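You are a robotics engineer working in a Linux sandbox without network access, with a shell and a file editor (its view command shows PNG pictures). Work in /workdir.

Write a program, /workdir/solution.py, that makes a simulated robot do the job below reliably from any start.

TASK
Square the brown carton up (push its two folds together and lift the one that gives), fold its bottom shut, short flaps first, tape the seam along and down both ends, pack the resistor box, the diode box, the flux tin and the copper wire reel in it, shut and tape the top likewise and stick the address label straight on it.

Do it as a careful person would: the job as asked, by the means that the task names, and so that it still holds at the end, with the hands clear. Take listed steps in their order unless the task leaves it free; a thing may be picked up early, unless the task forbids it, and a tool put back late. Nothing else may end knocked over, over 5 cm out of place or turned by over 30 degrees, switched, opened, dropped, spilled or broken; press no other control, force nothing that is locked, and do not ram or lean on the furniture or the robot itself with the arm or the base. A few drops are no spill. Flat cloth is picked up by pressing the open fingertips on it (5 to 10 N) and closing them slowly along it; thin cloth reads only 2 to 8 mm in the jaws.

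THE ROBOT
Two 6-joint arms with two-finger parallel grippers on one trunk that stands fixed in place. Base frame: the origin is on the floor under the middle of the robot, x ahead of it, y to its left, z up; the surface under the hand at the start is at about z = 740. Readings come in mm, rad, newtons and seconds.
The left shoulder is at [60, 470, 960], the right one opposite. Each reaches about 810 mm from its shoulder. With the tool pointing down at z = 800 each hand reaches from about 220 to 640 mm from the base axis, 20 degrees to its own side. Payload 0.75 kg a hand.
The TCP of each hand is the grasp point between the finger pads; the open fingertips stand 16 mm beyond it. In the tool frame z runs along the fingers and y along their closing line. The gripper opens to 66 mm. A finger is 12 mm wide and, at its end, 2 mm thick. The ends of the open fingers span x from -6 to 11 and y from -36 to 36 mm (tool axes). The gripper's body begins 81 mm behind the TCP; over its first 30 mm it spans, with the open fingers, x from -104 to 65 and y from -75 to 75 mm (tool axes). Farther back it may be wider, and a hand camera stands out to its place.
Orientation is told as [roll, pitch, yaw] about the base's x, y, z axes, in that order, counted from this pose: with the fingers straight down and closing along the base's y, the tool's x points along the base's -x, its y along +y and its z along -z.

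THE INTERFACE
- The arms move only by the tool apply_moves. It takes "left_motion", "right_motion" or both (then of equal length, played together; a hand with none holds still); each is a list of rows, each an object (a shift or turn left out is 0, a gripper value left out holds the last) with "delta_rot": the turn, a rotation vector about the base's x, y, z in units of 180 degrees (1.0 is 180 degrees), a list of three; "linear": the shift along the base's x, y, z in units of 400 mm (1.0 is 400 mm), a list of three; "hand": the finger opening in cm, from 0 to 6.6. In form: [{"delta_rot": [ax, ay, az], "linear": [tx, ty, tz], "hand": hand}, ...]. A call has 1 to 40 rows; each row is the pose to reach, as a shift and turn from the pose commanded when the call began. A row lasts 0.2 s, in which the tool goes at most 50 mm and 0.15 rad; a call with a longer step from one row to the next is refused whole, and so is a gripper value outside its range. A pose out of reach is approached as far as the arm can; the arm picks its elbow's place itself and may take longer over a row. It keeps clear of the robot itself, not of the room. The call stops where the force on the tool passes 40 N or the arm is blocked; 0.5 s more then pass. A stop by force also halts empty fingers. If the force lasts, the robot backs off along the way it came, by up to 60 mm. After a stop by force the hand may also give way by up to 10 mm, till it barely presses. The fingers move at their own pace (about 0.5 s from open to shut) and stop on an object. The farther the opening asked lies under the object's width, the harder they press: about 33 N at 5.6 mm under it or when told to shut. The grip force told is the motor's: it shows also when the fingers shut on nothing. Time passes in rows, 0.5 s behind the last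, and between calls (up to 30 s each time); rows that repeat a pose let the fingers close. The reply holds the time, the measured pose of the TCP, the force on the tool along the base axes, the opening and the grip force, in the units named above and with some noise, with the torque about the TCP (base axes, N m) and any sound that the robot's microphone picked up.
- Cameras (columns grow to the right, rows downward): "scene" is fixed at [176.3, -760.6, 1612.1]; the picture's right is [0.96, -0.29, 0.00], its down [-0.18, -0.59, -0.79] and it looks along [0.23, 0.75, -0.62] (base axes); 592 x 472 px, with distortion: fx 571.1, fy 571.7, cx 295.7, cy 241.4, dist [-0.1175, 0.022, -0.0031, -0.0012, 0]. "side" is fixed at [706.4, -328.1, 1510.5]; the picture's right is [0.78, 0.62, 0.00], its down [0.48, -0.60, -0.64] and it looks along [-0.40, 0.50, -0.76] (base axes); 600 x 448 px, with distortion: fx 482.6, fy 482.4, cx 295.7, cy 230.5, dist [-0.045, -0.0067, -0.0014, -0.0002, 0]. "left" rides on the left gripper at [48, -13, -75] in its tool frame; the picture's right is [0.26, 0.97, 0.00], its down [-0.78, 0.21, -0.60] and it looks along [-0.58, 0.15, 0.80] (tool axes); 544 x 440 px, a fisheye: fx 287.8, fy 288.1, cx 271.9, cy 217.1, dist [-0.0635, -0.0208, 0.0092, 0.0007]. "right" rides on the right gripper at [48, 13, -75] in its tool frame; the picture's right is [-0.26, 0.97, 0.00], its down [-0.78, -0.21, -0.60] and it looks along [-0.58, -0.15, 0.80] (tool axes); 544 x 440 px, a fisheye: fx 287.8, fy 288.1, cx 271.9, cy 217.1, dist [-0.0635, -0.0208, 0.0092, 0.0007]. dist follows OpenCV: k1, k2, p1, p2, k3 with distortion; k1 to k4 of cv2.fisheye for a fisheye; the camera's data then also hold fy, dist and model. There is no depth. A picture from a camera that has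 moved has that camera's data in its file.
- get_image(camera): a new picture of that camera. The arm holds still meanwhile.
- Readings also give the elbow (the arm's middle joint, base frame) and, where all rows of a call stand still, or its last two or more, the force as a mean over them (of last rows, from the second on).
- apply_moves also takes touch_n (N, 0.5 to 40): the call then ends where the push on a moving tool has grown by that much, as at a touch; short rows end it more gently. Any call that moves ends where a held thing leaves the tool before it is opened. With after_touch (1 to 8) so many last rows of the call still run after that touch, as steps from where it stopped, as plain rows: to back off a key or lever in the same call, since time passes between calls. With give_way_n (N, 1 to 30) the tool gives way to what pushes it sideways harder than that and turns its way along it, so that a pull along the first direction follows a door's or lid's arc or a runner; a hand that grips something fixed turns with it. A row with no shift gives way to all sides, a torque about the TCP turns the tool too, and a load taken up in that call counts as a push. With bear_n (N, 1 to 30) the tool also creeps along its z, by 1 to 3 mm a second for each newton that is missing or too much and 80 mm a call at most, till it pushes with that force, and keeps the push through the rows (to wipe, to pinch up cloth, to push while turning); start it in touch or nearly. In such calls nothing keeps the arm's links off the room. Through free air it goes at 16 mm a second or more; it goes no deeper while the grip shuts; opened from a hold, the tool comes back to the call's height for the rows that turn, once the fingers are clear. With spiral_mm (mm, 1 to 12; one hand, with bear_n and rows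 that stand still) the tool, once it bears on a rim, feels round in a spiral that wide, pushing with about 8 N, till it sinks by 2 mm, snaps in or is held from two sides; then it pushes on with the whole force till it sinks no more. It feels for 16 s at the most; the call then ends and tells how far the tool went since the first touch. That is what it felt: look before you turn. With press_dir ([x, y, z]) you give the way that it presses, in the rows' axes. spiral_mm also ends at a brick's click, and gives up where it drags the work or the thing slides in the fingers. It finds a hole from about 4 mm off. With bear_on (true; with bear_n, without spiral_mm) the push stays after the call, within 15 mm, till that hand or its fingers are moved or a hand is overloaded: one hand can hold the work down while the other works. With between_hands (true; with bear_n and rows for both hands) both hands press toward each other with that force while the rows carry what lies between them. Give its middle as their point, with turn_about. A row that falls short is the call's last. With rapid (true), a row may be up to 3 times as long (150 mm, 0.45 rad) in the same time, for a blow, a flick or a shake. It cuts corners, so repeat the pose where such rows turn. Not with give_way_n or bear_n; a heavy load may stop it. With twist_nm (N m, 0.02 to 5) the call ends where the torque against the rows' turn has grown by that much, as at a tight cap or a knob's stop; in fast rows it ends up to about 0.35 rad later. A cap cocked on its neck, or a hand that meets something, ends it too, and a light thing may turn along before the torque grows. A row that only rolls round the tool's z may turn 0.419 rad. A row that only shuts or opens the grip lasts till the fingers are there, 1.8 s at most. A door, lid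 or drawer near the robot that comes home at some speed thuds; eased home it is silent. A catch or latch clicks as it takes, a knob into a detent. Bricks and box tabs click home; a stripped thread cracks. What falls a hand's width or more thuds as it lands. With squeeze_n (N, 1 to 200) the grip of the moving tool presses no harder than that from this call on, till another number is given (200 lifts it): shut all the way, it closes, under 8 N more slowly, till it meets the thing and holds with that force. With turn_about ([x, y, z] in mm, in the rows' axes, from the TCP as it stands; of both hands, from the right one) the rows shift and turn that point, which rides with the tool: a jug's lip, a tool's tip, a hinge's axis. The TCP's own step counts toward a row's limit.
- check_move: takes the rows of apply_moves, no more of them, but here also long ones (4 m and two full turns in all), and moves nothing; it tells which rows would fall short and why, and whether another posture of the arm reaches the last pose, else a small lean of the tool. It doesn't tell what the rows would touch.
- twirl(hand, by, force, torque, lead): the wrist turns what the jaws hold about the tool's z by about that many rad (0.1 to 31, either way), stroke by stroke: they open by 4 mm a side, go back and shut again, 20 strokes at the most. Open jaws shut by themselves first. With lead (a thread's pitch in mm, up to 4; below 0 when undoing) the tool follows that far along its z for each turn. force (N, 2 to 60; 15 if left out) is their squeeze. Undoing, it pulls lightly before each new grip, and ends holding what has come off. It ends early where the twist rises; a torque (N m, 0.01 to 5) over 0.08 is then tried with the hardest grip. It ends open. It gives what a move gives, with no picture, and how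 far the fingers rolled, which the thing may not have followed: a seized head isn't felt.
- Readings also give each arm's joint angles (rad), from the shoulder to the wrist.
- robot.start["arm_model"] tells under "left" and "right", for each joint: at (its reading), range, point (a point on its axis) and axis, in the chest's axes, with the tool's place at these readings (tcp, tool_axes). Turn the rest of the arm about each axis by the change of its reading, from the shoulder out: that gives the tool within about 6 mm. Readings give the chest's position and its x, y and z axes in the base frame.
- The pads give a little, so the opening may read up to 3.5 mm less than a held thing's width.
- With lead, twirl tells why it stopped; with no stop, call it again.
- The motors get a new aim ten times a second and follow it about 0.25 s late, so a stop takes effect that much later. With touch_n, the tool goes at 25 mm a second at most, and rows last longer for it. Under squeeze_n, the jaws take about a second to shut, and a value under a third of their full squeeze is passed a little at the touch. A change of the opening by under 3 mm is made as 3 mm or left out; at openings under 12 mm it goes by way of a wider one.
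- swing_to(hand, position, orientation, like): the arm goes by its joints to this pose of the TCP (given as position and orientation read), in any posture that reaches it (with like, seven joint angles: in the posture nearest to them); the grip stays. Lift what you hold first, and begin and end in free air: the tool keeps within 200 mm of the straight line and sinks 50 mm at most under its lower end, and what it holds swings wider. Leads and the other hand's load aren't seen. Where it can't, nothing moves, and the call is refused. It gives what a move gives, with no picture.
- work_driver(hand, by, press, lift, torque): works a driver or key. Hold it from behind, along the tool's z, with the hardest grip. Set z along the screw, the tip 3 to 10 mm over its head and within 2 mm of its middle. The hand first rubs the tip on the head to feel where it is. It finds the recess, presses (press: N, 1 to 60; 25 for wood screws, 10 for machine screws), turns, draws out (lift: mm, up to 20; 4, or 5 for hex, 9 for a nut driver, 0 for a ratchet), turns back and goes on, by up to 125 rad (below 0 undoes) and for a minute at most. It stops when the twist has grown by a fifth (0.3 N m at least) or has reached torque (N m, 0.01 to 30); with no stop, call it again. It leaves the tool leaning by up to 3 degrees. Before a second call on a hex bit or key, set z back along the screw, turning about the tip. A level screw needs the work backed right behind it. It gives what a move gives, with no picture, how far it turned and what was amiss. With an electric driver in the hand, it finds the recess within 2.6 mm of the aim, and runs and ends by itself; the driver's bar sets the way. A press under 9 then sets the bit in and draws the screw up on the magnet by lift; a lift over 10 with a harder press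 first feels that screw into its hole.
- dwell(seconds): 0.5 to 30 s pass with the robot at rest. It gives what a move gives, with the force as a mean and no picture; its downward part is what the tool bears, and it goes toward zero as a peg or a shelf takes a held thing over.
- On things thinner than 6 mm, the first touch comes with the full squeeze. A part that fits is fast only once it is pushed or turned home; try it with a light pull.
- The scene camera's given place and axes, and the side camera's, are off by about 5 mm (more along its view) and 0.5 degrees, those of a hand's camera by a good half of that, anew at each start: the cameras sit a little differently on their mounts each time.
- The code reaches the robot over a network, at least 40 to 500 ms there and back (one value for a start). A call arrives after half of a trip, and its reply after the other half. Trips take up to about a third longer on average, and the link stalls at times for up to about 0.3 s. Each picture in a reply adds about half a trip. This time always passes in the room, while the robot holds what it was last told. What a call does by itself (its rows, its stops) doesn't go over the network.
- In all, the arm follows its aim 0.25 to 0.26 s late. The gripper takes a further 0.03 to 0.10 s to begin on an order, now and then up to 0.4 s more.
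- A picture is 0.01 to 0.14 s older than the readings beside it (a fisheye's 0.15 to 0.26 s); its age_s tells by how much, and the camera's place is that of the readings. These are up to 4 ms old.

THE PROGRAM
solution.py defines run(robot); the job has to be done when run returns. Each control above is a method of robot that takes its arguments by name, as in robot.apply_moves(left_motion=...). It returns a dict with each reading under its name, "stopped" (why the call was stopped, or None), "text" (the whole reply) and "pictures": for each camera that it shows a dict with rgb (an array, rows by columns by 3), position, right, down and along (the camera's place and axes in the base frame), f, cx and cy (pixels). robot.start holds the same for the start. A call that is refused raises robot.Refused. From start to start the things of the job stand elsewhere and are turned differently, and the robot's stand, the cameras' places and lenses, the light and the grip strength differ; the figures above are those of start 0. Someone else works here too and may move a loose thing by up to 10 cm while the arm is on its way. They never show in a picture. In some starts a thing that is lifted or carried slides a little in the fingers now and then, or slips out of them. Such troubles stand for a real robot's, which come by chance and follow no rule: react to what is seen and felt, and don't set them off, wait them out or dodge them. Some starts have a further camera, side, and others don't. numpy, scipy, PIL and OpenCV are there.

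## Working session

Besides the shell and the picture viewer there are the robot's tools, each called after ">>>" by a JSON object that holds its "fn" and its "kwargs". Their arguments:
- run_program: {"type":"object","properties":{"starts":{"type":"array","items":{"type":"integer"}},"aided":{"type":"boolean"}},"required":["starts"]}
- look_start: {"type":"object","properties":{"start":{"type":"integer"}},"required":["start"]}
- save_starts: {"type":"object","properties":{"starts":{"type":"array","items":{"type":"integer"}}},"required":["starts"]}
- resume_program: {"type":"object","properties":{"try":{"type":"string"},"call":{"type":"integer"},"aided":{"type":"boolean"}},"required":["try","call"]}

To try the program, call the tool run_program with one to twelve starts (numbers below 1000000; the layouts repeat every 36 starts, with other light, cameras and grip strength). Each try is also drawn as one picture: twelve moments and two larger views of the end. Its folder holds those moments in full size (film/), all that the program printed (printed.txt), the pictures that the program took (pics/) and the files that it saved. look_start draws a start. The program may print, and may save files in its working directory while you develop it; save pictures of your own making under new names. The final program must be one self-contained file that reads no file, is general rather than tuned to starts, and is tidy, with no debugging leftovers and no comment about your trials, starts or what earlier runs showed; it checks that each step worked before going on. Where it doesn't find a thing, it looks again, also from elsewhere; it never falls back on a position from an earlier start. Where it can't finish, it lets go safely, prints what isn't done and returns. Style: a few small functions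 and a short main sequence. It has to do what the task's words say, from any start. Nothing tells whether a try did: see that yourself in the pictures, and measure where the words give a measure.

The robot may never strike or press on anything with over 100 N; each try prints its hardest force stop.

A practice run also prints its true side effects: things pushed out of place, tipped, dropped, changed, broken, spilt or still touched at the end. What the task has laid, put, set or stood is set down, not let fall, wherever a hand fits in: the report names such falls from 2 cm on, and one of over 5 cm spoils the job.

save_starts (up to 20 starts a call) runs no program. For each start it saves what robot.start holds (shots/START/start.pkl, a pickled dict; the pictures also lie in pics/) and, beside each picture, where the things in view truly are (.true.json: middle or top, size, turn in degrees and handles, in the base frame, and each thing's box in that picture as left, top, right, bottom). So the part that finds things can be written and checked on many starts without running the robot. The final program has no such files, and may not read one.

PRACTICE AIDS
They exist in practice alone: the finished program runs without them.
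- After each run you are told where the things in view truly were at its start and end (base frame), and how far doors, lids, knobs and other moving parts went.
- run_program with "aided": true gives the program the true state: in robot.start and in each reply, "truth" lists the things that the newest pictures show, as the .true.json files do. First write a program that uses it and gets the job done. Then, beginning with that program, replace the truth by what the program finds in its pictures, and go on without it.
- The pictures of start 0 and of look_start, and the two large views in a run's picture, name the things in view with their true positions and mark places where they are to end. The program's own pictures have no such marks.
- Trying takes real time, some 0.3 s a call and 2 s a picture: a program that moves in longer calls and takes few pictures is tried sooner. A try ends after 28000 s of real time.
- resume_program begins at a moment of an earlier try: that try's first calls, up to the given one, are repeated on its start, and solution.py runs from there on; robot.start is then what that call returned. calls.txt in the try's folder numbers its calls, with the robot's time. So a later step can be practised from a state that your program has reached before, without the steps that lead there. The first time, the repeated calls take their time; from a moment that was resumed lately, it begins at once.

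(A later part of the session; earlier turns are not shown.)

```bash
cd /workdir; ls; wc -l src/*.py; cat mk.py
```

```text
an1.py
an10.py
an2.py
an3.py
an4.py
an5.py
an6.py
an7.py
an8.py
an9.py
ba1.pkl
ba13.pkl
ba6.pkl
bb1.pkl
bb13.pkl
bb6.pkl
both.sh
cal6.pkl
calib.py
cam.py
chk.py
d.sh
e1.py
e10.py
e11.py
e12.py
e13.py
e14.py
e15.py
e16.py
e17.py
e18.py
e19.py
e2.py
e20.py
e21.py
e22.py
e23.py
e24.py
e25.py
e26.py
e27.py
e28.py
e29.py
e3.py
e30.py
e31.py
e32.py
e33.py
e34.py
e4.py
e5.py
e6.py
e7.py
e8.py
e9.py
ed.py
ed1.py
geo.py
lab.py
last.py
lay.py
mk.py
mk.sh
mont.py
off.py
pics
runs
shots
solution.py
src
src_094
src_c13
start0
t1.py
t10.py
t11.py
t12.py
t13.py
t14.py
t15.py
t16.py
t17.py
t18.py
t19.py
t2.py
t20.py
t21.py
t22.py
t23.py
t24.py
t25.py
t26.py
t27.py
t28.py
t29.py
t3.py
t30.py
t31.py
t32.py
t4.py
t5.py
t6.py
t7.py
t8.py
t9.py
tr.py
up.py
v
work.py
   169 src/dev.py
    99 src/dry.py
   420 src/p1_core.py
   102 src/p2_camera.py
    77 src/p3_find.py
   313 src/p3b_fit.py
   114 src/p3c_look.py
   862 src/p4_steps.py
    19 src/p5_main.py
    13 src/x1.py
     8 src/x2.py
    40 src/x3.py
  2236 total
# python3 mk.py [final] [stop=K] [real=carton,good] [quit] [resume=RUN:STAGE] [x=extra.py]
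import sys,re,pickle,zlib,base64,glob
o=dict(a.split('=') if '=' in a else (a,1) for a in sys.argv[1:])
P=['p1_core','p2_camera','p3_find','p3b_fit','p3c_look','p4_steps','p5_main']; rd=lambda f:open(f'/workdir/src/{f}.py').read()
s=''.join(map(rd,P))
if 'final' not in o:
    res=''
    if 'resume' in o:
        SS=[]
        for one in o['resume'].split(','):
            run,st=one.split(':')
            for d in sorted(glob.glob(f'/workdir/runs/{run}')):
                S=pickle.load(open(d+'/states.pkl','rb')).get(int(st))
                if S: SS.append(S); print('resume',d.split('/')[-1],'call',S['call'])
        res=base64.b64encode(zlib.compress(pickle.dumps(SS))).decode()
    names=[n for n in re.findall(r'^def (\w+)',rd('p4_steps')+rd('p3c_look'),re.M) if n not in('require','step','first_found','looks','survey','look')]
    real=o.get('real','all'); real='carton,good,label,gun,grip,tape,packed,stuck' if real=='all' else real
    s+=f"\nSTOP={o.get('stop',99)}; REAL={real.split(',')}; QUIT={o.get('quit',0)}; TRACE={o.get('trace',0)}; STEPNAMES={set(names)}\nRESUME='{res}'\n"+rd('dev')
    if 'x' in o: s+='\n'+rd(o['x'])
compile(s,'s','exec'); open('/workdir/solution.py','w').write(s)
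```

```bash
cd /workdir; cat src/p1_core.py
```

```text
"""Square up, pack, tape and label a carton with two arms and their hand cameras.

Lengths are in mm, forces in N, joint angles in rad and all other angles in degrees.
A pose is a pair (position of the TCP, rotation matrix of the tool) in the base frame.
"""
import contextlib
import itertools

import cv2
import numpy as np
from scipy.spatial.transform import Rotation

HANDS = LEFT, RIGHT = 'left', 'right'
X, Y, Z = np.eye(3)
TABLE = 740.0
DOWN = np.diag([-1.0, 1.0, -1.0])
TIP = np.array([0.0, 0.0, 16.0])
OPEN = 66


class Setback(Exception):
    """A move was stopped or a check failed; the step may be tried again."""


class Unfinished(Exception):
    """A step has failed for good."""


# ---------------------------------------------------------------- geometry

def vec(*values):
    return np.array(values, float)


def norm(v):
    return np.linalg.norm(v, axis=-1)


def sin(angle):
    return np.sin(np.radians(angle))


def cos(angle):
    return np.cos(np.radians(angle))


def turn(axis, angle):
    return cv2.Rodrigues(axis * np.radians(angle))[0]


def turn_between(a, b):
    return Rotation.from_matrix(b @ a.T).as_rotvec()


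def aim(heading, tilt, spin=0):
    """The tool leaning from straight down toward a heading, then spun about its fingers."""
    return turn(Z, heading) @ turn(Y, -tilt) @ DOWN @ turn(Z, spin)


def at(point, R, local=TIP):
    """The pose that puts a point of the tool, by default its tip, on a point of the room."""
    return vec(*point) - R @ local, R


def raised(pose, dz):
    """A pose, or each pose of a station, moved up."""
    if isinstance(pose, dict):
        return {hand: raised(one, dz) for hand, one in pose.items()}
    return pose[0] + dz * Z, pose[1]


def blend(a, b, t):
    return a[0] + (b[0] - a[0]) * t, cv2.Rodrigues(turn_between(a[1], b[1]) * t)[0] @ a[1]


def steps_between(a, b, mm, rad):
    return int(np.ceil(max(1, norm(b[0] - a[0]) / mm, norm(turn_between(a[1], b[1])) / rad)))


class Place:
    """The frame of a thing on the table: its middle, its heading and its shape values."""

    def __init__(self, p, yaw, **shape):
        self.p, self.yaw, self.R, self.shape = vec(*p), yaw, turn(Z, yaw), shape

    def point(self, x, y, z):
        return self.p + self.R @ (x, y, z)

    def pose(self, point, R, local=TIP):
        return at(self.point(*point), self.R @ R, local)

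    def local(self, point):
        return (point - self.p) @ self.R

    def shifted(self, x=0, y=0, z=0, **shape):
        return Place(self.point(x, y, z), self.yaw, **{**self.shape, **shape})


# ---------------------------------------------------------------- the arms' model

SIDE = {LEFT: 1, RIGHT: -1}
SHOULDER = {LEFT: vec(60, 470, 960), RIGHT: vec(60, -470, 960)}
UPPER_ARM, FOREARM, WRIST_TO_TCP = vec(60, 0, 300), 300.0, 199.7
LOW = vec(-3.054, -1.815, 0.035, -3.054, -1.833, -3.054)
HIGH = vec(3.054, 1.222, 3.107, 3.054, 2.199, 3.054)
# How far each joint sags per N m of weight, and how far friction makes it trail.
SAG = vec(0, 3.6, 1.5, 12, 8, 0) / 1000
TRAIL, TRAIL_PER_NM = vec(2.4, 5, 5, 3, 3.5, 2) / 1000, vec(0, 2, 1.3, 0, 0, 0) / 1000
STIFFNESS = vec(130, 260, 260, 60, 60, 30)
# Balls (x, y, z, radius) that cover the gripper's body and cameras, in the tool frame.
BODY = np.array([(-8, y, -91, 22) for y in (-60, -30, 0, 30, 60)]
                + [(x, y, -91, 16) for x in (-25, 12) for y in (-62, 62)]
                + [(55, 0, -85, 24), (30, 0, -95, 20), (-95, 0, -118, 32), (-55, 0, -118, 18),
                   (0, 0, -130, 35), (0, 0, -165, 35)], float)
FINGER = np.array([(3, 1, 12, 5), (3, 2, -5, 9), (0, 5, -28, 15), (0, 4, -55, 24)], float)


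def chain(hand, q):
    """Joint axes, points on them, and the pose, for joint angles q."""
    deg = np.degrees(q) * vec(-SIDE[hand], 1, 1, -SIDE[hand], 1, -SIDE[hand])
    frames = list(itertools.accumulate(map(turn, (Z, Y, Y, Z, Y, Z), deg), np.matmul))
    axes = [F[:, 1] if k in (1, 2, 4) else -SIDE[hand] * F[:, 2] for k, F in enumerate(frames)]
    elbow = SHOULDER[hand] + frames[1] @ UPPER_ARM
    wrist = elbow + frames[2][:, 2] * FOREARM
    points = [SHOULDER[hand]] * 2 + [elbow] + [wrist] * 3
    return np.array(axes), np.array(points), wrist + frames[5][:, 2] * WRIST_TO_TCP, frames[5]


def forward(hand, q):
    return chain(hand, q)[2:]


def inverse(hand, pose, bend=1):
    """Joint angles for a pose, with the wrist bent the way that the sign of bend tells."""
    w = pose[0] - pose[1][:, 2] * WRIST_TO_TCP - SHOULDER[hand]
    heading, out, upper = np.arctan2(w[1], w[0]), norm(w[:2]), norm(UPPER_ARM)
    inner = (upper ** 2 + w @ w - FOREARM ** 2) / (2 * upper * norm(w))
    lean = np.arctan2(out, w[2]) - np.arccos(min(inner, 1))
    q2 = lean - np.arctan2(UPPER_ARM[0], UPPER_ARM[2])
    q3 = (np.arctan2(out - upper * np.sin(lean), w[2] - upper * np.cos(lean)) - q2) % (2 * np.pi)
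    M = (turn(Z, np.degrees(heading)) @ turn(Y, np.degrees(q2 + q3))).T @ pose[1]
    b, s = np.copysign(1, bend), -SIDE[hand]
    return vec(s * heading, q2, q3, s * np.arctan2(b * M[1, 2], b * M[0, 2]),
               b * np.arccos(np.clip(M[2, 2], -1, 1)), s * np.arctan2(b * M[2, 1], -b * M[2, 0]))


def within_reach(hand, pose):
    """The pose, drawn toward the shoulder if the arm would be stretched out for it."""
    out = pose[0] - pose[1][:, 2] * WRIST_TO_TCP - SHOULDER[hand]
    return pose[0] - out * max(0, 1 - 602 / norm(out)), pose[1]


def leeway(q):
    """How far joint angles are from their limits, a straight elbow and a straight wrist."""
    return min((q - LOW).min(), (HIGH - q).min(), q[2] - 0.3, abs(q[4]) - 0.15)


def weight_torques(hand, q):
    axes, points, _, R = chain(hand, q)
    elbow, wrist = points[2:4]
    masses = ((0.8, 0.3 * points[0] + 0.7 * elbow, 1), (0.7, (elbow + wrist) / 2, 2),
              (0.8, wrist + R @ (-8, 0, 91), 4))
    return sum(-9.81e-3 * kg * np.cross(axes, centre - points)[:, 2] * (np.arange(6) <= last)
               for kg, centre, last in masses)


def hand_balls(pose, width=OPEN):
    finger = FINGER + (0, width / 2, 0, 0)
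    balls = np.vstack([BODY, finger, finger * (1, -1, 1, 1)])
    return np.c_[pose[0] + balls[:, :3] @ pose[1].T, balls[:, 3]]


def arm_balls(hand, q):
    axes, points, p, R = chain(hand, q)
    upper = points[2] - points[0]
    corner = points[0] + 0.96 * upper - 0.19 * np.cross(axes[1], upper)
    links = np.vstack([np.linspace(points[3], points[2], 7), corner, (corner + points[0]) / 2])
    return np.vstack([hand_balls((p, R)), np.c_[links, np.full(len(links), 40)]])


# ---------------------------------------------------------------- free paths

# Blocks (middle, axes, half sizes) to travel clear of: all that lies on the table or on the
# robot's plate, the wall on the left, the leaning cards, the robot's rear frame and bases.
ROOM = [(vec(400, 0, 700), np.eye(3), vec(900, 900, 135)),
        (vec(0, 740, 900), np.eye(3), vec(900, 100, 900)),
        (vec(760, 0, 800), turn(Y, 20), vec(100, 900, 280)),
        (vec(-215, 0, 900), np.eye(3), vec(100, 300, 900))]
REST = {LEFT: at((330, 430, 1080), aim(-30, 15)), RIGHT: at((290, -300, 1030), aim(35, 25))}
BASES = [(p - 55 * Z, np.eye(3), vec(70, 70, 90)) for p in SHOULDER.values()]


def clearance(balls, blocks):
    return min(((norm(np.maximum(abs((balls[:, :3] - p) @ R) - half, 0)) - balls[:, 3]).min()
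                for p, R, half in blocks), default=np.inf)


def joint_path(knots, step):
    return np.vstack([np.linspace(a, b, int(abs(b - a).max() / step) + 2)[1:]
                      for a, b in zip(knots, knots[1:])])


def route(room, start, goal):
    """Knots in joint space from start to goal, bent where room(q) tells of too little clearance."""
    def cost(knots):
        return sum(max(0, min(25, *(r - 3 + 40 * abs(q - e).max() for e, r in ends)) - room(q)) ** 2
                   for q in joint_path(knots, 0.1))

    ends, rng = [(start, room(start)), (goal, room(goal))], np.random.default_rng(0)
    best = np.linspace(start, goal, 5)
    lowest = cost(best)
    for _ in range(300):
        if lowest < 10:
            break
        trial = best.copy()
        trial[1:4] += np.outer(rng.integers(0, 2, 3), rng.normal(0, rng.choice((0.05, 0.15, 0.3)), 6))
        price = cost(trial)
        if price < lowest:
            best, lowest = trial, price
    return best


# ---------------------------------------------------------------- moving the arms

class Arm:
    """One arm. Its goals are true poses; what it is told makes up for offsets, sag and friction."""

    def __init__(self, rig, hand):
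        self.rig, self.hand = rig, hand
        self.offsets, self.mount, self.blind, self.table = np.zeros(6), np.zeros(6), None, None
        self.heading, self.learned = np.zeros(6), np.zeros((2, 6))
        self.push, self.lever, self.weight = np.zeros(3), TIP, 0
        self.goal, self.q, self.told = self.pose(), self.joints(), self.reading()

    def read(self, name):
        return self.rig.last[f'{self.hand}_{name}']

    def reading(self):
        return vec(*self.read('position')), Rotation.from_euler('xyz', self.read('orientation')).as_matrix() @ DOWN

    def joints(self):
        return np.delete(self.read('joint angles'), 2)

    def width(self):
        return self.read('gripper_width')

    def pose(self):
        (p, R), q = self.reading(), self.joints()
        (p0, R0), (p1, R1) = forward(self.hand, q), forward(self.hand, q + self.offsets)
        return p + p1 - p0, R1 @ R0.T @ R

    def tip(self, local=TIP):
        p, R = self.pose()
        return p + R @ local

    def error(self):
        """The way to the goal: mm, and rad as mm on a lever of 200."""
        p, R = self.pose()
        return np.r_[self.goal[0] - p, 200 * turn_between(R, self.goal[1])]

    def order(self, pose):
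        """Take a pose as the goal and work out what the motors have to be told for it."""
        pose = within_reach(self.hand, pose)
        q = inverse(self.hand, pose, self.q[4])
        self.heading = np.clip(self.heading + (q - self.q) / 0.004, -1, 1)
        self.learned *= np.exp(-abs(q - self.q).max())
        self.q, self.goal, load = q, pose, weight_torques(self.hand, q)
        axes, points, p, R = chain(self.hand, q)
        work = (np.cross(axes, p + R @ self.lever - points) @ self.push
                + np.cross(axes, p + R @ TIP - points)[:, 2] * self.weight)
        lead = (work / 1000 / STIFFNESS - SAG * load + self.heading * (TRAIL + TRAIL_PER_NM * abs(load))
                + (self.learned[0] * (1 - self.heading) + self.learned[1] * (1 + self.heading)) / 2)
        p1, R1 = forward(self.hand, q - self.offsets + lead)
        return pose[0] + p1 - p, R1 @ R.T @ pose[1]

    def learn(self):
        """Move the edges of each joint's friction band by the error that is left."""
        axes, points, p, _ = chain(self.hand, self.q)
        J = np.vstack([np.cross(axes, p - points).T, 200 * axes.T])
        miss = J.T @ np.linalg.solve(J @ J.T + 400 * np.eye(6), self.error())
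        for j in np.flatnonzero(abs(miss) > 0.0015):
            edge, before = int(miss[j] > 0), self.heading[j]
            self.heading[j] = np.sign(miss[j])
            if before * self.heading[j] > 0.5:
                self.learned[:, j] += miss[j]
            else:
                self.learned[edge, j] += miss[j] / 2
                self.learned[1 - edge, j] += miss[j] * abs(before)
        self.learned = np.clip(self.learned, -0.04, 0.04)

    def swing(self, pose, bend):
        """Go by the joints, which also makes the commanded pose known."""
        self.q, self.heading = inverse(self.hand, pose, bend), np.zeros(6)
        p, R = self.order(pose)
        self.rig.call('swing_to', hand=self.hand, position=list(p), like=list(np.insert(self.q, 2, 0)),
                      orientation=list(Rotation.from_matrix(R @ DOWN).as_euler('xyz')))
        self.told = p, R

    def anchor(self):
        """Stop pushing and take the place where the hand stands as its goal."""
        self.push, self.learned = np.zeros(3), np.zeros((2, 6))
        try:
            self.swing(self.pose(), self.joints()[4])
        except Setback:
            self.told = self.reading()

    def go(self, *poses, push=None, exact=False, **options):
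        if push is not None:
            self.push = vec(*push)
        self.rig.move({self.hand: poses}, **options)
        if exact:
            self.rig.settle(self.hand)

    def shift(self, x=0, y=0, z=0, **options):
        self.go((self.goal[0] + (x, y, z), self.goal[1]), **options)

    def rise(self, height, local=TIP):
        self.shift(z=max(1, height - self.tip(local)[2]), push=(0, 0, 0))

    def grip(self, width, hold=2):
        self.go(self.goal, width=width, hold=hold)

    def gauge(self):
        """A function of joint angles: the clearance from the room, the carton, the other arm and the limits."""
        other, = (arm_balls(arm.hand, arm.q) for arm in self.rig.arms.values() if arm is not self)
        blocks = ROOM + self.rig.blocks

        def room(q):
            balls = arm_balls(self.hand, q)
            apart = norm(balls[:, None, :3] - other[:, :3]) - balls[:, None, 3] - other[:, 3]
            return min(clearance(balls, blocks), clearance(balls[:-2], BASES), apart.min(), 15 + 200 * leeway(q))
        return room

    def travel(self, pose, width=None):
        """Go through free air."""
        self.push = np.zeros(3)
        goal = inverse(self.hand, pose, self.q[4])
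        if abs(goal - self.q).max() > 0.001 or width and abs(width - self.width()) > 3:
            path = joint_path(route(self.gauge(), self.q, goal), 0.13)
            self.go(*[forward(self.hand, q) for q in path], width=width, mm=46, rad=0.14)


class Rig:
    """Both arms, the newest readings and what is known of the things on the table."""

    def __init__(self, robot):
        self.robot, self.last = robot, dict(robot.start)
        self.arms = {hand: Arm(self, hand) for hand in HANDS}
        self.left, self.right = self.arms.values()
        self.carton = self.seen = self.survey = self.label = self.taken = self.corner = None
        self.gun = self.gun_home = self.grip = None
        self.known, self.holding, self.sounds = {}, set(), ''

    @property
    def blocks(self):
        return [block_of(self.carton)] if self.carton else []

    def call(self, name, **arguments):
        try:
            self.last.update(getattr(self.robot, name)(**arguments))
        except self.robot.Refused as refusal:
            raise Setback(f'{name} was refused: {refusal}') from None
        self.sounds += ''.join(line for line in self.last['text'].split('\n') if 'heard' in line)

    def wait(self, seconds):
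        self.call('dwell', seconds=seconds)

    def move(self, paths, width=None, mm=30, rad=0.11, hold=0):
        """Lead hands through their lists of poses together, at mm and rad a row."""
        arms = [self.arms[hand] for hand in paths]
        rows = [[arm.told for arm in arms]]
        for goals in zip(*paths.values()):
            legs = [(arm.goal, goal) for arm, goal in zip(arms, goals)]
            count = max(steps_between(*leg, mm, rad) for leg in legs)
            for i in range(1, count + 1):
                jumps = list(zip(rows[-1], [arm.order(blend(*leg, i / count)) for arm, leg in zip(arms, legs)]))
                parts = max(steps_between(*jump, 48, 0.145) for jump in jumps)
                rows += [[blend(*jump, k / parts) for jump in jumps] for k in range(1, parts + 1)]
        rows = rows[1:] + rows[-1:] * hold
        for i in range(0, len(rows), 40):
            self.send(arms, rows[i:i + 40], width if isinstance(width, dict) else dict.fromkeys(paths, width))

    def send(self, arms, rows, widths):
        motions = {}
        for arm, poses in zip(arms, zip(*rows)):
            jaws = {} if widths[arm.hand] is None else {'hand': widths[arm.hand] / 10}
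            motions[f'{arm.hand}_motion'] = [
                dict(linear=list((p - arm.told[0]) / 400), **jaws,
                     delta_rot=list(turn_between(arm.told[1], R) / np.pi)) for p, R in poses]
            arm.told = poses[-1]
        try:
            self.call('apply_moves', **motions)
            if self.last['stopped'] or 'out of reach' in self.last['text']:
                raise Setback(self.last['stopped'] or 'a pose was out of reach')
        except Setback:
            for arm in self.arms.values():
                arm.anchor()
            raise

    def go(self, *stations, exact=False, **options):
        """Move one hand or both through stations, each given as {hand: pose}."""
        self.move({hand: [station[hand] for station in stations] for hand in stations[0]}, **options)
        if exact:
            self.settle(*stations[0])

    def travel(self, station, width=None):
        """Bring the hands of a station to their poses, and any other free hand to its rest."""
        for hand in sorted(set(HANDS) - self.holding, key=lambda hand: (hand in station, hand)):
            self.arms[hand].travel(station.get(hand, REST[hand]), width if hand in station else None)

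    def settle(self, *hands):
        """Work off what friction has left of the way, in free air."""
        for allowed in (1.5, 1.8, 2.3, 3, 4, 5):
            errors = {hand: self.arms[hand].error() for hand in hands}
            off = [hand for hand, e in errors.items() if max(norm(e[:3]), norm(e[3:]) / 1.6) > allowed]
            if not off:
                return
            for hand in off:
                self.arms[hand].learn()
            self.move({hand: [self.arms[hand].goal] for hand in off}, hold=1)
```

```bash
cd /workdir; python3 mk.py quit=8; cat src/p4_steps.py | head -450
```

```text
# ---------------------------------------------------------------- steps that check themselves

def require(condition, complaint):
    if not condition:
        raise Setback(complaint)


def withdraw(g):
    """Put back the tape gun or a good if one is held, let go of all else and lift both hands clear."""
    for act in (put_gun_back, put_good_back, release, release):
        try:
            act(g)
        except Setback as why:
            print(f'while letting go: {why}')


def release(g):
    g.carton, g.survey = g.carton and g.carton.shifted(), None
    g.holding.clear()
    for arm in g.arms.values():
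        arm.anchor()
        arm.weight = 0
        if arm.gauge()(arm.q) < 10:
            arm.grip(min(OPEN, arm.width() + 15))
            p, R = arm.goal
            arm.go((p - 35 * R[:, 2] + 5 * Z, R), (p - 50 * R[:, 2] + 60 * Z, R), mm=10)
        if arm.q[4] < 0:
            arm.rise(980)
            arm.swing(REST[arm.hand], 1)


def step(name, tries=3):
    """Make a function a step of the job, which is begun afresh after a setback."""
    def decorate(act):
        def attempt(g, *arguments):
            for _ in range(tries):
                try:
                    return act(g, *arguments)
                except Setback as why:
                    print(f'{name.format(*arguments)}: {why}')
                    withdraw(g)
            raise Unfinished(name.format(*arguments))
        return attempt
    return decorate


@step('calibrate the arms')
def calibrate(g):
    views = []
    for hand, poses in CALIBRATION.items():
        for pose in poses:
            g.travel({hand: (vec(*pose[:3]), aim(*pose[3:]))}, OPEN)
            views.append(photograph(g.arms[hand]))
    errors, share = fit_errors(views)
    require(share > 0.25, 'the pictures do not agree')
    for arm, error in zip(g.arms.values(), errors):
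        own = [view for view in views if view.hand == arm.hand]
        arm.offsets, arm.mount = np.split(error, 2)
        arm.blind = blind_spots(own)
        arm.table = table_colour(own, arm.blind)
        arm.anchor()


# ---------------------------------------------------------------- the goods

def grasp(good, heading, tilt):
    """The pose that takes a good from above, across its width, toward its far end."""
    length, width, height = good.shape['size']
    ahead = turn(Z, heading) @ ((length - width) / 3 + 5, 0, height / 2 - 14)
    return at(good.p + ahead, aim(heading, tilt))


def behind(pose):
    """Where the hand looks at what it is to take with this pose."""
    return pose[0] - 110 * pose[1][:, 2] + 10 * Z, pose[1]


def fixtures(g):
    """The label, with the space under it, and its feeder."""
    return [block_of(g.label.shifted(x, 0, -38, size=size)) for x, size in ((0, (114, 76, 76)), (26, (120, 118, 76)))]


def obstacles(g, name):
    return [block_of(g.known[other]) for other in g.known if other != name] + fixtures(g) + g.blocks


def best_grasp(hand, good, blocks):
    """The clearance and the heading and tilt of the grasp that has the most room."""
    length, width, _ = good.shape['size']

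    def room(heading, tilt):
        pose = grasp(good, heading, tilt)
        reach = min(leeway(inverse(hand, near)) for near in (pose, raised(pose, 110), behind(pose)))
        balls = np.vstack([hand_balls(pose, min(OPEN, width + 18)), hand_balls(behind(pose)) + (0, 0, 0, -10)])
        return min(clearance(balls, blocks), 12, 400 * reach - 24)

    headings = good.yaw + np.arange(0, 360, 180 if length > width else 15)
    ways = [(room(*way), *way) for way in itertools.product(headings, (12, 20, 28, 36))]
    return max(ways, key=lambda way: way[0] - abs(way[2] - 20) / 8)


def slide(arm, start, end, force):
    """Press the fingertips on a thing and slide it over the table."""
    way = end[0] - start[0]
    arm.rig.travel({arm.hand: raised(start, 105)}, 20)
    arm.go(raised(start, 20), exact=True)
    arm.go(start, push=-force * Z, mm=5, hold=1)
    arm.go(end, push=force * (0.4 * way / max(norm(way), 20) - Z), mm=8, rad=0.04, hold=1)
    arm.shift(z=100, push=(0, 0, 0))


def draw_out(g, name):
    """Slide a good away from the label if the open fingers would brush that."""
    good, label = g.known[name], g.label
    if max(best_grasp(hand, good, fixtures(g))[0] for hand in HANDS) < 0:
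        top = good.point(0, 0, good.shape['size'][2] / 2 - 2)
        hand, R = max(((hand, aim(label.yaw - 45 * SIDE[hand], 14)) for hand in HANDS),
                      key=lambda way: leeway(inverse(way[0], at(top, way[1]))))
        slide(g.arms[hand], at(top, R), at(top - 35 * label.R[:, 0], R), 6)
        g.survey = None
        find_good(g, name)


def pick(g, arm, name):
    """Lift a good, after a last look from just above it."""
    least = min(0, best_grasp(arm.hand, g.known[name], obstacles(g, name))[0]) - 4
    for _ in range(3):
        before = g.known[name]
        room, heading, tilt = best_grasp(arm.hand, before, obstacles(g, name))
        require(room > least, 'it has been moved to where this hand cannot take it')
        g.travel({arm.hand: behind(grasp(before, heading, tilt))}, OPEN)
        good = find_good(g, name, arm)
        swung = (good.yaw - before.yaw + 90) % 180 - 90
        if norm(good.p - before.p) < 15 and abs(swung) < 12:
            break
    else:
        raise Setback('it does not stay in its place')
    pose, width = grasp(good, heading + swung, tilt), good.shape['size'][1]
    g.survey = None
    arm.go(raised(pose, 80), raised(pose, 40), width=min(OPEN, width + 18), exact=True)
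    arm.go(pose, mm=12)
    require(arm.error()[2] > -9, 'a finger has come down on it')
    g.settle(arm.hand)
    arm.grip(0)
    require(abs(arm.width() - width) < 6, 'it is not in the fingers')
    g.taken = arm, pose
    arm.go(raised(pose, 110))


def set_down(arm, pose, above):
    arm.travel(raised(pose, above))
    arm.go(raised(pose, 45), exact=True)
    arm.go(raised(pose, 1), mm=8, hold=1)
    arm.rig.taken = None
    arm.grip(min(OPEN, arm.width() + 11), hold=3)
    arm.go(raised(pose, 40), mm=10)
    arm.go(raised(pose, above))


def put_good_back(g):
    if g.taken:
        (arm, pose), g.taken = g.taken, None
        if arm.width() > 20:
            arm.rise(950)
            set_down(arm, pose, 110)


def flat_spot(g):
    """Where the flat carton is opened: as far left as the tape gun leaves room for a finger."""
    return Place((368, min(g.gun.p[1] - 280, 288), 745), 0)


def in_the_way(g, points):
    """Whether any point lies under the flat carton, the finger at its right fold or the standing carton."""
    x, y = (points - flat_spot(g).point(0, -185, 0))[:, :2].T
    corner = 46 + 0.3 * abs(points[:, 0] - 342)
    return np.any(((y > -12) | (abs(x) < 22) & (y > -62) | (points[:, 1] > corner)) & (x < 185))


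def is_awkward(g, name):
    """Whether a good is in the way, or hard to take for the left hand, which is to pack it."""
    good = g.known[name]
    return in_the_way(g, outline(good, 0)) or best_grasp(LEFT, good, fixtures(g))[0] < 0


def parking_spot(g, hands, good, toward, others):
    """A hand and the free spot nearest to a point where it can put a good and the left hand can take it."""
    spots = [Place(g.corner + (x, y, good.p[2]), yaw, **good.shape) for x in range(32, 360, 7)
             for y in range(32, 330, 7) for yaw in (-90, -60, -120, -30, 0, 30)]
    for spot in sorted(spots, key=lambda spot: norm(spot.p[:2] - toward) + abs(spot.yaw + 80) / 8):
        rim = np.vstack([outline(spot, 5), spot.p])
        balls = np.c_[rim, np.zeros(len(rim))]
        if ((rim > g.corner).all() and not in_the_way(g, rim) and clearance(balls, others) > 3
                and clearance(balls, g.blocks) > 20 and best_grasp(LEFT, spot, fixtures(g))[0] > 5):
            for hand in hands:
                if best_grasp(hand, spot, others)[0] > 0:
                    return hand, spot
    return None, None


@step('move the {} out of the way')
def park(g, name, toward=None):
    """Returns False if there is no room for the good as yet."""
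    find_goods(g)
    draw_out(g, name)
    good, others = g.known[name], obstacles(g, name)
    room = {hand: min(best_grasp(hand, good, others)[0], 4) for hand in HANDS}
    hands = [hand for hand in HANDS if room[hand] > max(room.values()) - 2]
    hand, spot = parking_spot(g, hands, good, toward or (good.p[0], -150), others)
    if spot and (norm(spot.p - good.p) > 8 or is_awkward(g, name)):
        pick(g, g.arms[hand], name)
        set_down(g.arms[hand], grasp(spot, *best_grasp(hand, spot, others)[1:]), 110)
        require(norm(find_good(g, name).p - spot.p) < 15, 'it is not where it was put')
    return bool(spot)


@step('find the things')
def find_things(g):
    find_gun(g)
    find_carton(g)
    find_label(g)
    g.corner = np.min([find_good(g, name).p for name in GOODS], axis=0) * (1, 1, 0) - (48, 50, 0)


def clear_table(g):
    """Park the goods that are in the way, and move the others closer together if they need the room."""
    find_things(g)
    for toward in ((480, -150), (480, -20), (280, -150), (480, -150)):
        for other in sorted(GOODS, key=lambda name: norm(g.known[name].p[:2] - toward)):
            if all([park(g, name) for name in GOODS if is_awkward(g, name)]):
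                return
            park(g, other, toward)
    raise Unfinished('make room for the carton')


# ---------------------------------------------------------------- squaring up

def drag(g, flat, goal):
    """Slide the flat carton under pressing fingertips, so far off its middle that it also turns."""
    def turn_left(y):
        lever, way = flat.R @ (0, y, 0), goal.point(0, y, 0) - flat.point(0, y, 0)
        return abs(goal.yaw - flat.yaw - np.cross(lever, way)[2] / 500)

    y = min(range(-140, 141, 10), key=turn_left)
    slide(g.left, flat.pose((0, y, 3), aim(0, 0)), goal.pose((0, y, 3), aim(0, 0)), 10)
    g.carton = goal.shifted(**flat.shape)


def lay_ready(g):
    for _ in range(5):
        flat, goal = find_carton(g), flat_spot(g)
        x, y, _ = goal.local(flat.p)
        if abs(x) < 14 and abs(y) < 8 and abs(flat.yaw) < 5:
            return flat
        drag(g, flat, goal)
    raise Setback('the flat carton does not slide into place')


def fold_cage(floor, hand, y, z, tilt=30, heading=85, grip=9.5):
    """Fingertips a little apart: the rear one is on the table when the front one meets the fold's hinge."""
    if hand == LEFT:
        return floor.pose((0, y, z + 4), aim(-90, tilt - 2, -90), vec(3, -5, 16))
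    return floor.pose((0, y, z + 9.5), aim(heading, tilt, 90), vec(3, grip, 16))


def cage_folds(g, floor):
    """Feel for the table beside both folds and close in on them. Returns each hand's own floor."""
    def cages(out, left, right):
        return {hand: fold_cage(floors[hand], hand, SIDE[hand] * (185 + out), up)
                for hand, up in zip(HANDS, (left, right))}

    def feel(axis):
        for hand, pose in cages(0, 0, 0).items():
            floors[hand] = floors[hand].shifted(*(g.arms[hand].tip() - pose[0] - pose[1] @ TIP) @ floor.R * axis)

    floors = dict.fromkeys(HANDS, floor)
    g.travel(cages(15, 105, 105))
    g.go(cages(12, 20, 20), width={LEFT: 5, RIGHT: 15}, exact=True)
    g.left.push = g.right.push = -4 * Z
    g.go(cages(10, -3, -8), mm=5, hold=1)
    feel(Z)
    for narrower in (12, 9, 9):
        g.left.push, g.right.push = floor.R @ (0, -7, -2), floor.R @ (0, 7, -4)
        g.go(cages(6, -1, -3), cages(-4, -1, -3), mm=4, hold=2)
        if norm(g.left.tip() - g.right.tip()) > 372:
            feel(Y)
            return floors
        g.left.push = g.right.push = -2 * Z
        g.go(cages(14, 0, 0), cages(14, 6, 6), mm=5)
        g.go(cages(12, 6, 6), cages(10, -1, -4), width={LEFT: None, RIGHT: narrower}, mm=4, hold=2)
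    raise Setback('a fingertip slides over its fold')


def press_folds(g, floors, lift, shear, force, left_tilt=30):
    """Push the folds together along their diagonal, the right one lifted. Returns what is short of it."""
    diagonal = norm(vec(220 + 150 * cos(shear), 150 * sin(shear)))
    span = np.sqrt(diagonal ** 2 - lift ** 2)
    along = floors[LEFT].R @ (0, -span, lift) * force / diagonal
    g.left.push, g.right.push = along * (1, 1, 0), -along * (1, 1, 0.5)
    g.go({LEFT: fold_cage(floors[LEFT], LEFT, span - 185, 2 * (lift > 50), left_tilt),
          RIGHT: fold_cage(floors[RIGHT], RIGHT, -185, lift)}, mm=8, hold=1)
    return (g.right.error() - g.left.error())[:3] @ floors[LEFT].R[:, 1]


def pop(g, floors):
    """Lift the right fold and push till the carton gives and stands square."""
    for lift, shear, force in ((24, 2, 4), (24, 2, 10), (24, 2, 14), (24, 2, 19), (45, 18, 10)):
        require(press_folds(g, floors, lift, shear, force) > -13, 'a finger has slipped off its fold')
    require(press_folds(g, floors, 72, 29, 6) < 7, 'neither fold gives')
    for way in ((105, 47, 4, 30), (127, 62, 3, 30), (140, 75, 3, 38), (142, 87, 3, 47)):
        press_folds(g, floors, *way)


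def overfold(g, floor):
    """Lead the right fold over the top to the creases' stop and ease it back."""
    def arc(shear, up=0):
        return fold_cage(floor, RIGHT, -182 - 150 * cos(shear), 150 * sin(shear) - 13 + up,
                         np.interp(shear, (90, 135), (30, 46)), np.interp(shear, (90, 135), (85, 68)),
                         np.interp(shear, (110, 135), (9.5, 3)))

    g.right.go(arc(90), push=(0, 2, -10), hold=1)
    p, R = g.left.goal
    g.left.go((p + (0, 30, 30), R), (p + (0, 75, 200), R), push=(0, 0, 0))
    for shear in (100, 110, 120, 128, 135, 138):
        g.right.go(arc(shear), push=(0, 3, np.interp(shear, (100, 135), (-10, -4))), mm=8)
    g.right.go(*[arc(shear, up) for shear, up in ((125, 6), (110, 9), (100, 10), (90, 12), (82, 12))],
               push=(0, 0, 0), mm=6)
    g.right.shift(-10, -30, 40)


@step('square the carton up')
def square_up(g):
    if find_carton(g).shape['shear'] > 72:
        return
    flat = lay_ready(g)
    floors = cage_folds(g, flat.shifted(z=TABLE - flat.p[2]))
    g.carton = flat.shifted(3, -50, 73, shear=83)
    pop(g, floors)
    overfold(g, floors[RIGHT])
    require(find_carton(g).shape['shear'] > 72, 'it has sprung back')


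def stand_up(g, grip, slant, goal, swivel):
    """Take the upper flap that points at the robot and stand the carton up by it, at the goal."""
    box = g.carton
    jaws = turn(Z, slant) @ np.array([Y, Z, X]).T

    def pose(pitch, along, round_by, lift=15):
        middle = box.p + (goal.p - box.p) * along
        middle[2] = TABLE + lift + (box.p[2] - TABLE) * cos(pitch) + (goal.p[2] - TABLE) * sin(pitch)
        place = Place(middle, box.yaw + (goal.yaw + swivel - box.yaw) * round_by)
        return place.pose(turn(Y, pitch) @ (grip + 6 * (1 - along) * Z),
                          turn(Y, pitch) @ jaws @ turn(X, 15 * (1 - round_by)))

    p, R = pose(0, 0, 0, 0)
    before = p - 68 * turn(Z, box.yaw + slant) @ X, R
    g.travel({LEFT: raised(before, 45)}, 60)
    g.left.go(before, exact=True)
    g.left.go((p, R), mm=12, exact=True)
    g.left.grip(0)
    require(g.left.width() > 1, 'the flap is not in the fingers')
    g.left.go(*[pose(*way) for way in ((0, 0, 0), (20, 0.15, 0), (40, 0.4, 0.05), (60, 0.7, 0.25), (75, 0.9, 0.5),
                                       (85, 1, 0.75), (90, 1, 1))], mm=15, exact=True)
    g.left.go(pose(90, 1, 1, -2), mm=5, hold=1)
    g.carton = goal


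# ---------------------------------------------------------------- folding the flaps

def on_flap(box, flap, angle, off, R, radius, aside=0):
    """The tip at a radius from a flap's hinge and a distance off its outer face."""
    outward, reach, height = HINGES[flap]
    point = (outward * (reach - radius * sin(angle) + off * cos(angle)) + aside * abs(np.cross(Z, outward))
             + Z * (height + radius * cos(angle) + off * sin(angle)))
    return box.pose(point, R)


def fold(g, station, start, end, width):
    """Push flaps from one angle to another; station(angle, off) gives the hands' poses."""
    g.travel(raised(station(start, 45), 60), width)
    g.go(station(start, 45), station(start, 25), exact=True)
    g.go(*[station(angle, 5) for angle in np.linspace(start, end, 7)], mm=8, hold=10)
    g.go(station(end - 20, 10), station(70, 10), station(45, 10), mm=8)
    g.go(raised(station(30, 35), 50))


def expect(g, **flaps):
    g.carton = g.carton.shifted(**flaps)


def clamp(g, arm):
    """Hold the standing carton by the long flap on this hand's side."""
    box = beside(find_carton(g), arm.hand)
    pose = box.pose((-30, -77, 96), aim(0, 48)) if arm is g.right else box.pose((0, 77, 96), aim(0, 0))
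    arm.travel(raised(pose, 70), 50)
    arm.go(raised(pose, 45), exact=True)
    arm.go(pose, mm=12, exact=True)
    arm.grip(0)
    require(arm.width() > 1, 'the flap is not in the fingers')
    g.holding.add(arm.hand)


def unclamp(g, arm):
    arm.grip(40)
    arm.shift(z=80)
    g.holding.discard(arm.hand)


def crease(g, flap, seconds=5):
    """Straddle a short flap and its wall and squeeze, so that the flap stays down."""
    box, end = g.carton, HINGES[flap][0][0]

    def pose(inward, z):
        return box.pose((end * (109.5 - inward), -22, 47 + z), aim(-90, 10))

    g.travel({LEFT: pose(12, 100)}, OPEN)
    g.left.go(pose(12, 55), exact=True)
    g.left.go(pose(8, 10), pose(3, -27), mm=10, hold=1)
    with contextlib.suppress(Setback):
        g.left.grip(10, hold=5)
    g.wait(seconds)
    g.left.go(pose(3, -27), width=OPEN, hold=3)
    g.left.go(pose(8, 0), pose(10, 25), mm=5)
    g.left.go(pose(10, 100))
    expect(g, **{flap: 94})


@step('stand the carton on its top flaps')
def stand_on_top(g):
    if find_carton(g).shape['lie'] == 'lying':
        stand_up(g, vec(-100, -25, 77), 15, carton_at((382, 186, 866), 32, shear=79), 90)
        g.holding.add(LEFT)
    require(find_carton(g).shape['lie'] == 'standing', 'it has slipped back')


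@step('push the short bottom flaps in')
def push_shorts_singly(g):
    """The open tube would shear, so one hand holds a long flap while the other pushes."""
    if find_carton(g).shape['near'] < 42:
        if LEFT not in g.holding:
            clamp(g, g.left)
        box = beside(g.carton, LEFT)
        fold(g, lambda angle, off: {RIGHT: on_flap(box, 'near', angle, off, aim(20, 50), 58, 50)}, 0, 120, 0)
        g.carton = box.shifted(-4, near=60, shear=87)
        require(find_carton(g).shape['near'] > 42, 'the near one springs back')
    clamp(g, g.right)
    if LEFT in g.holding:
        unclamp(g, g.left)
```

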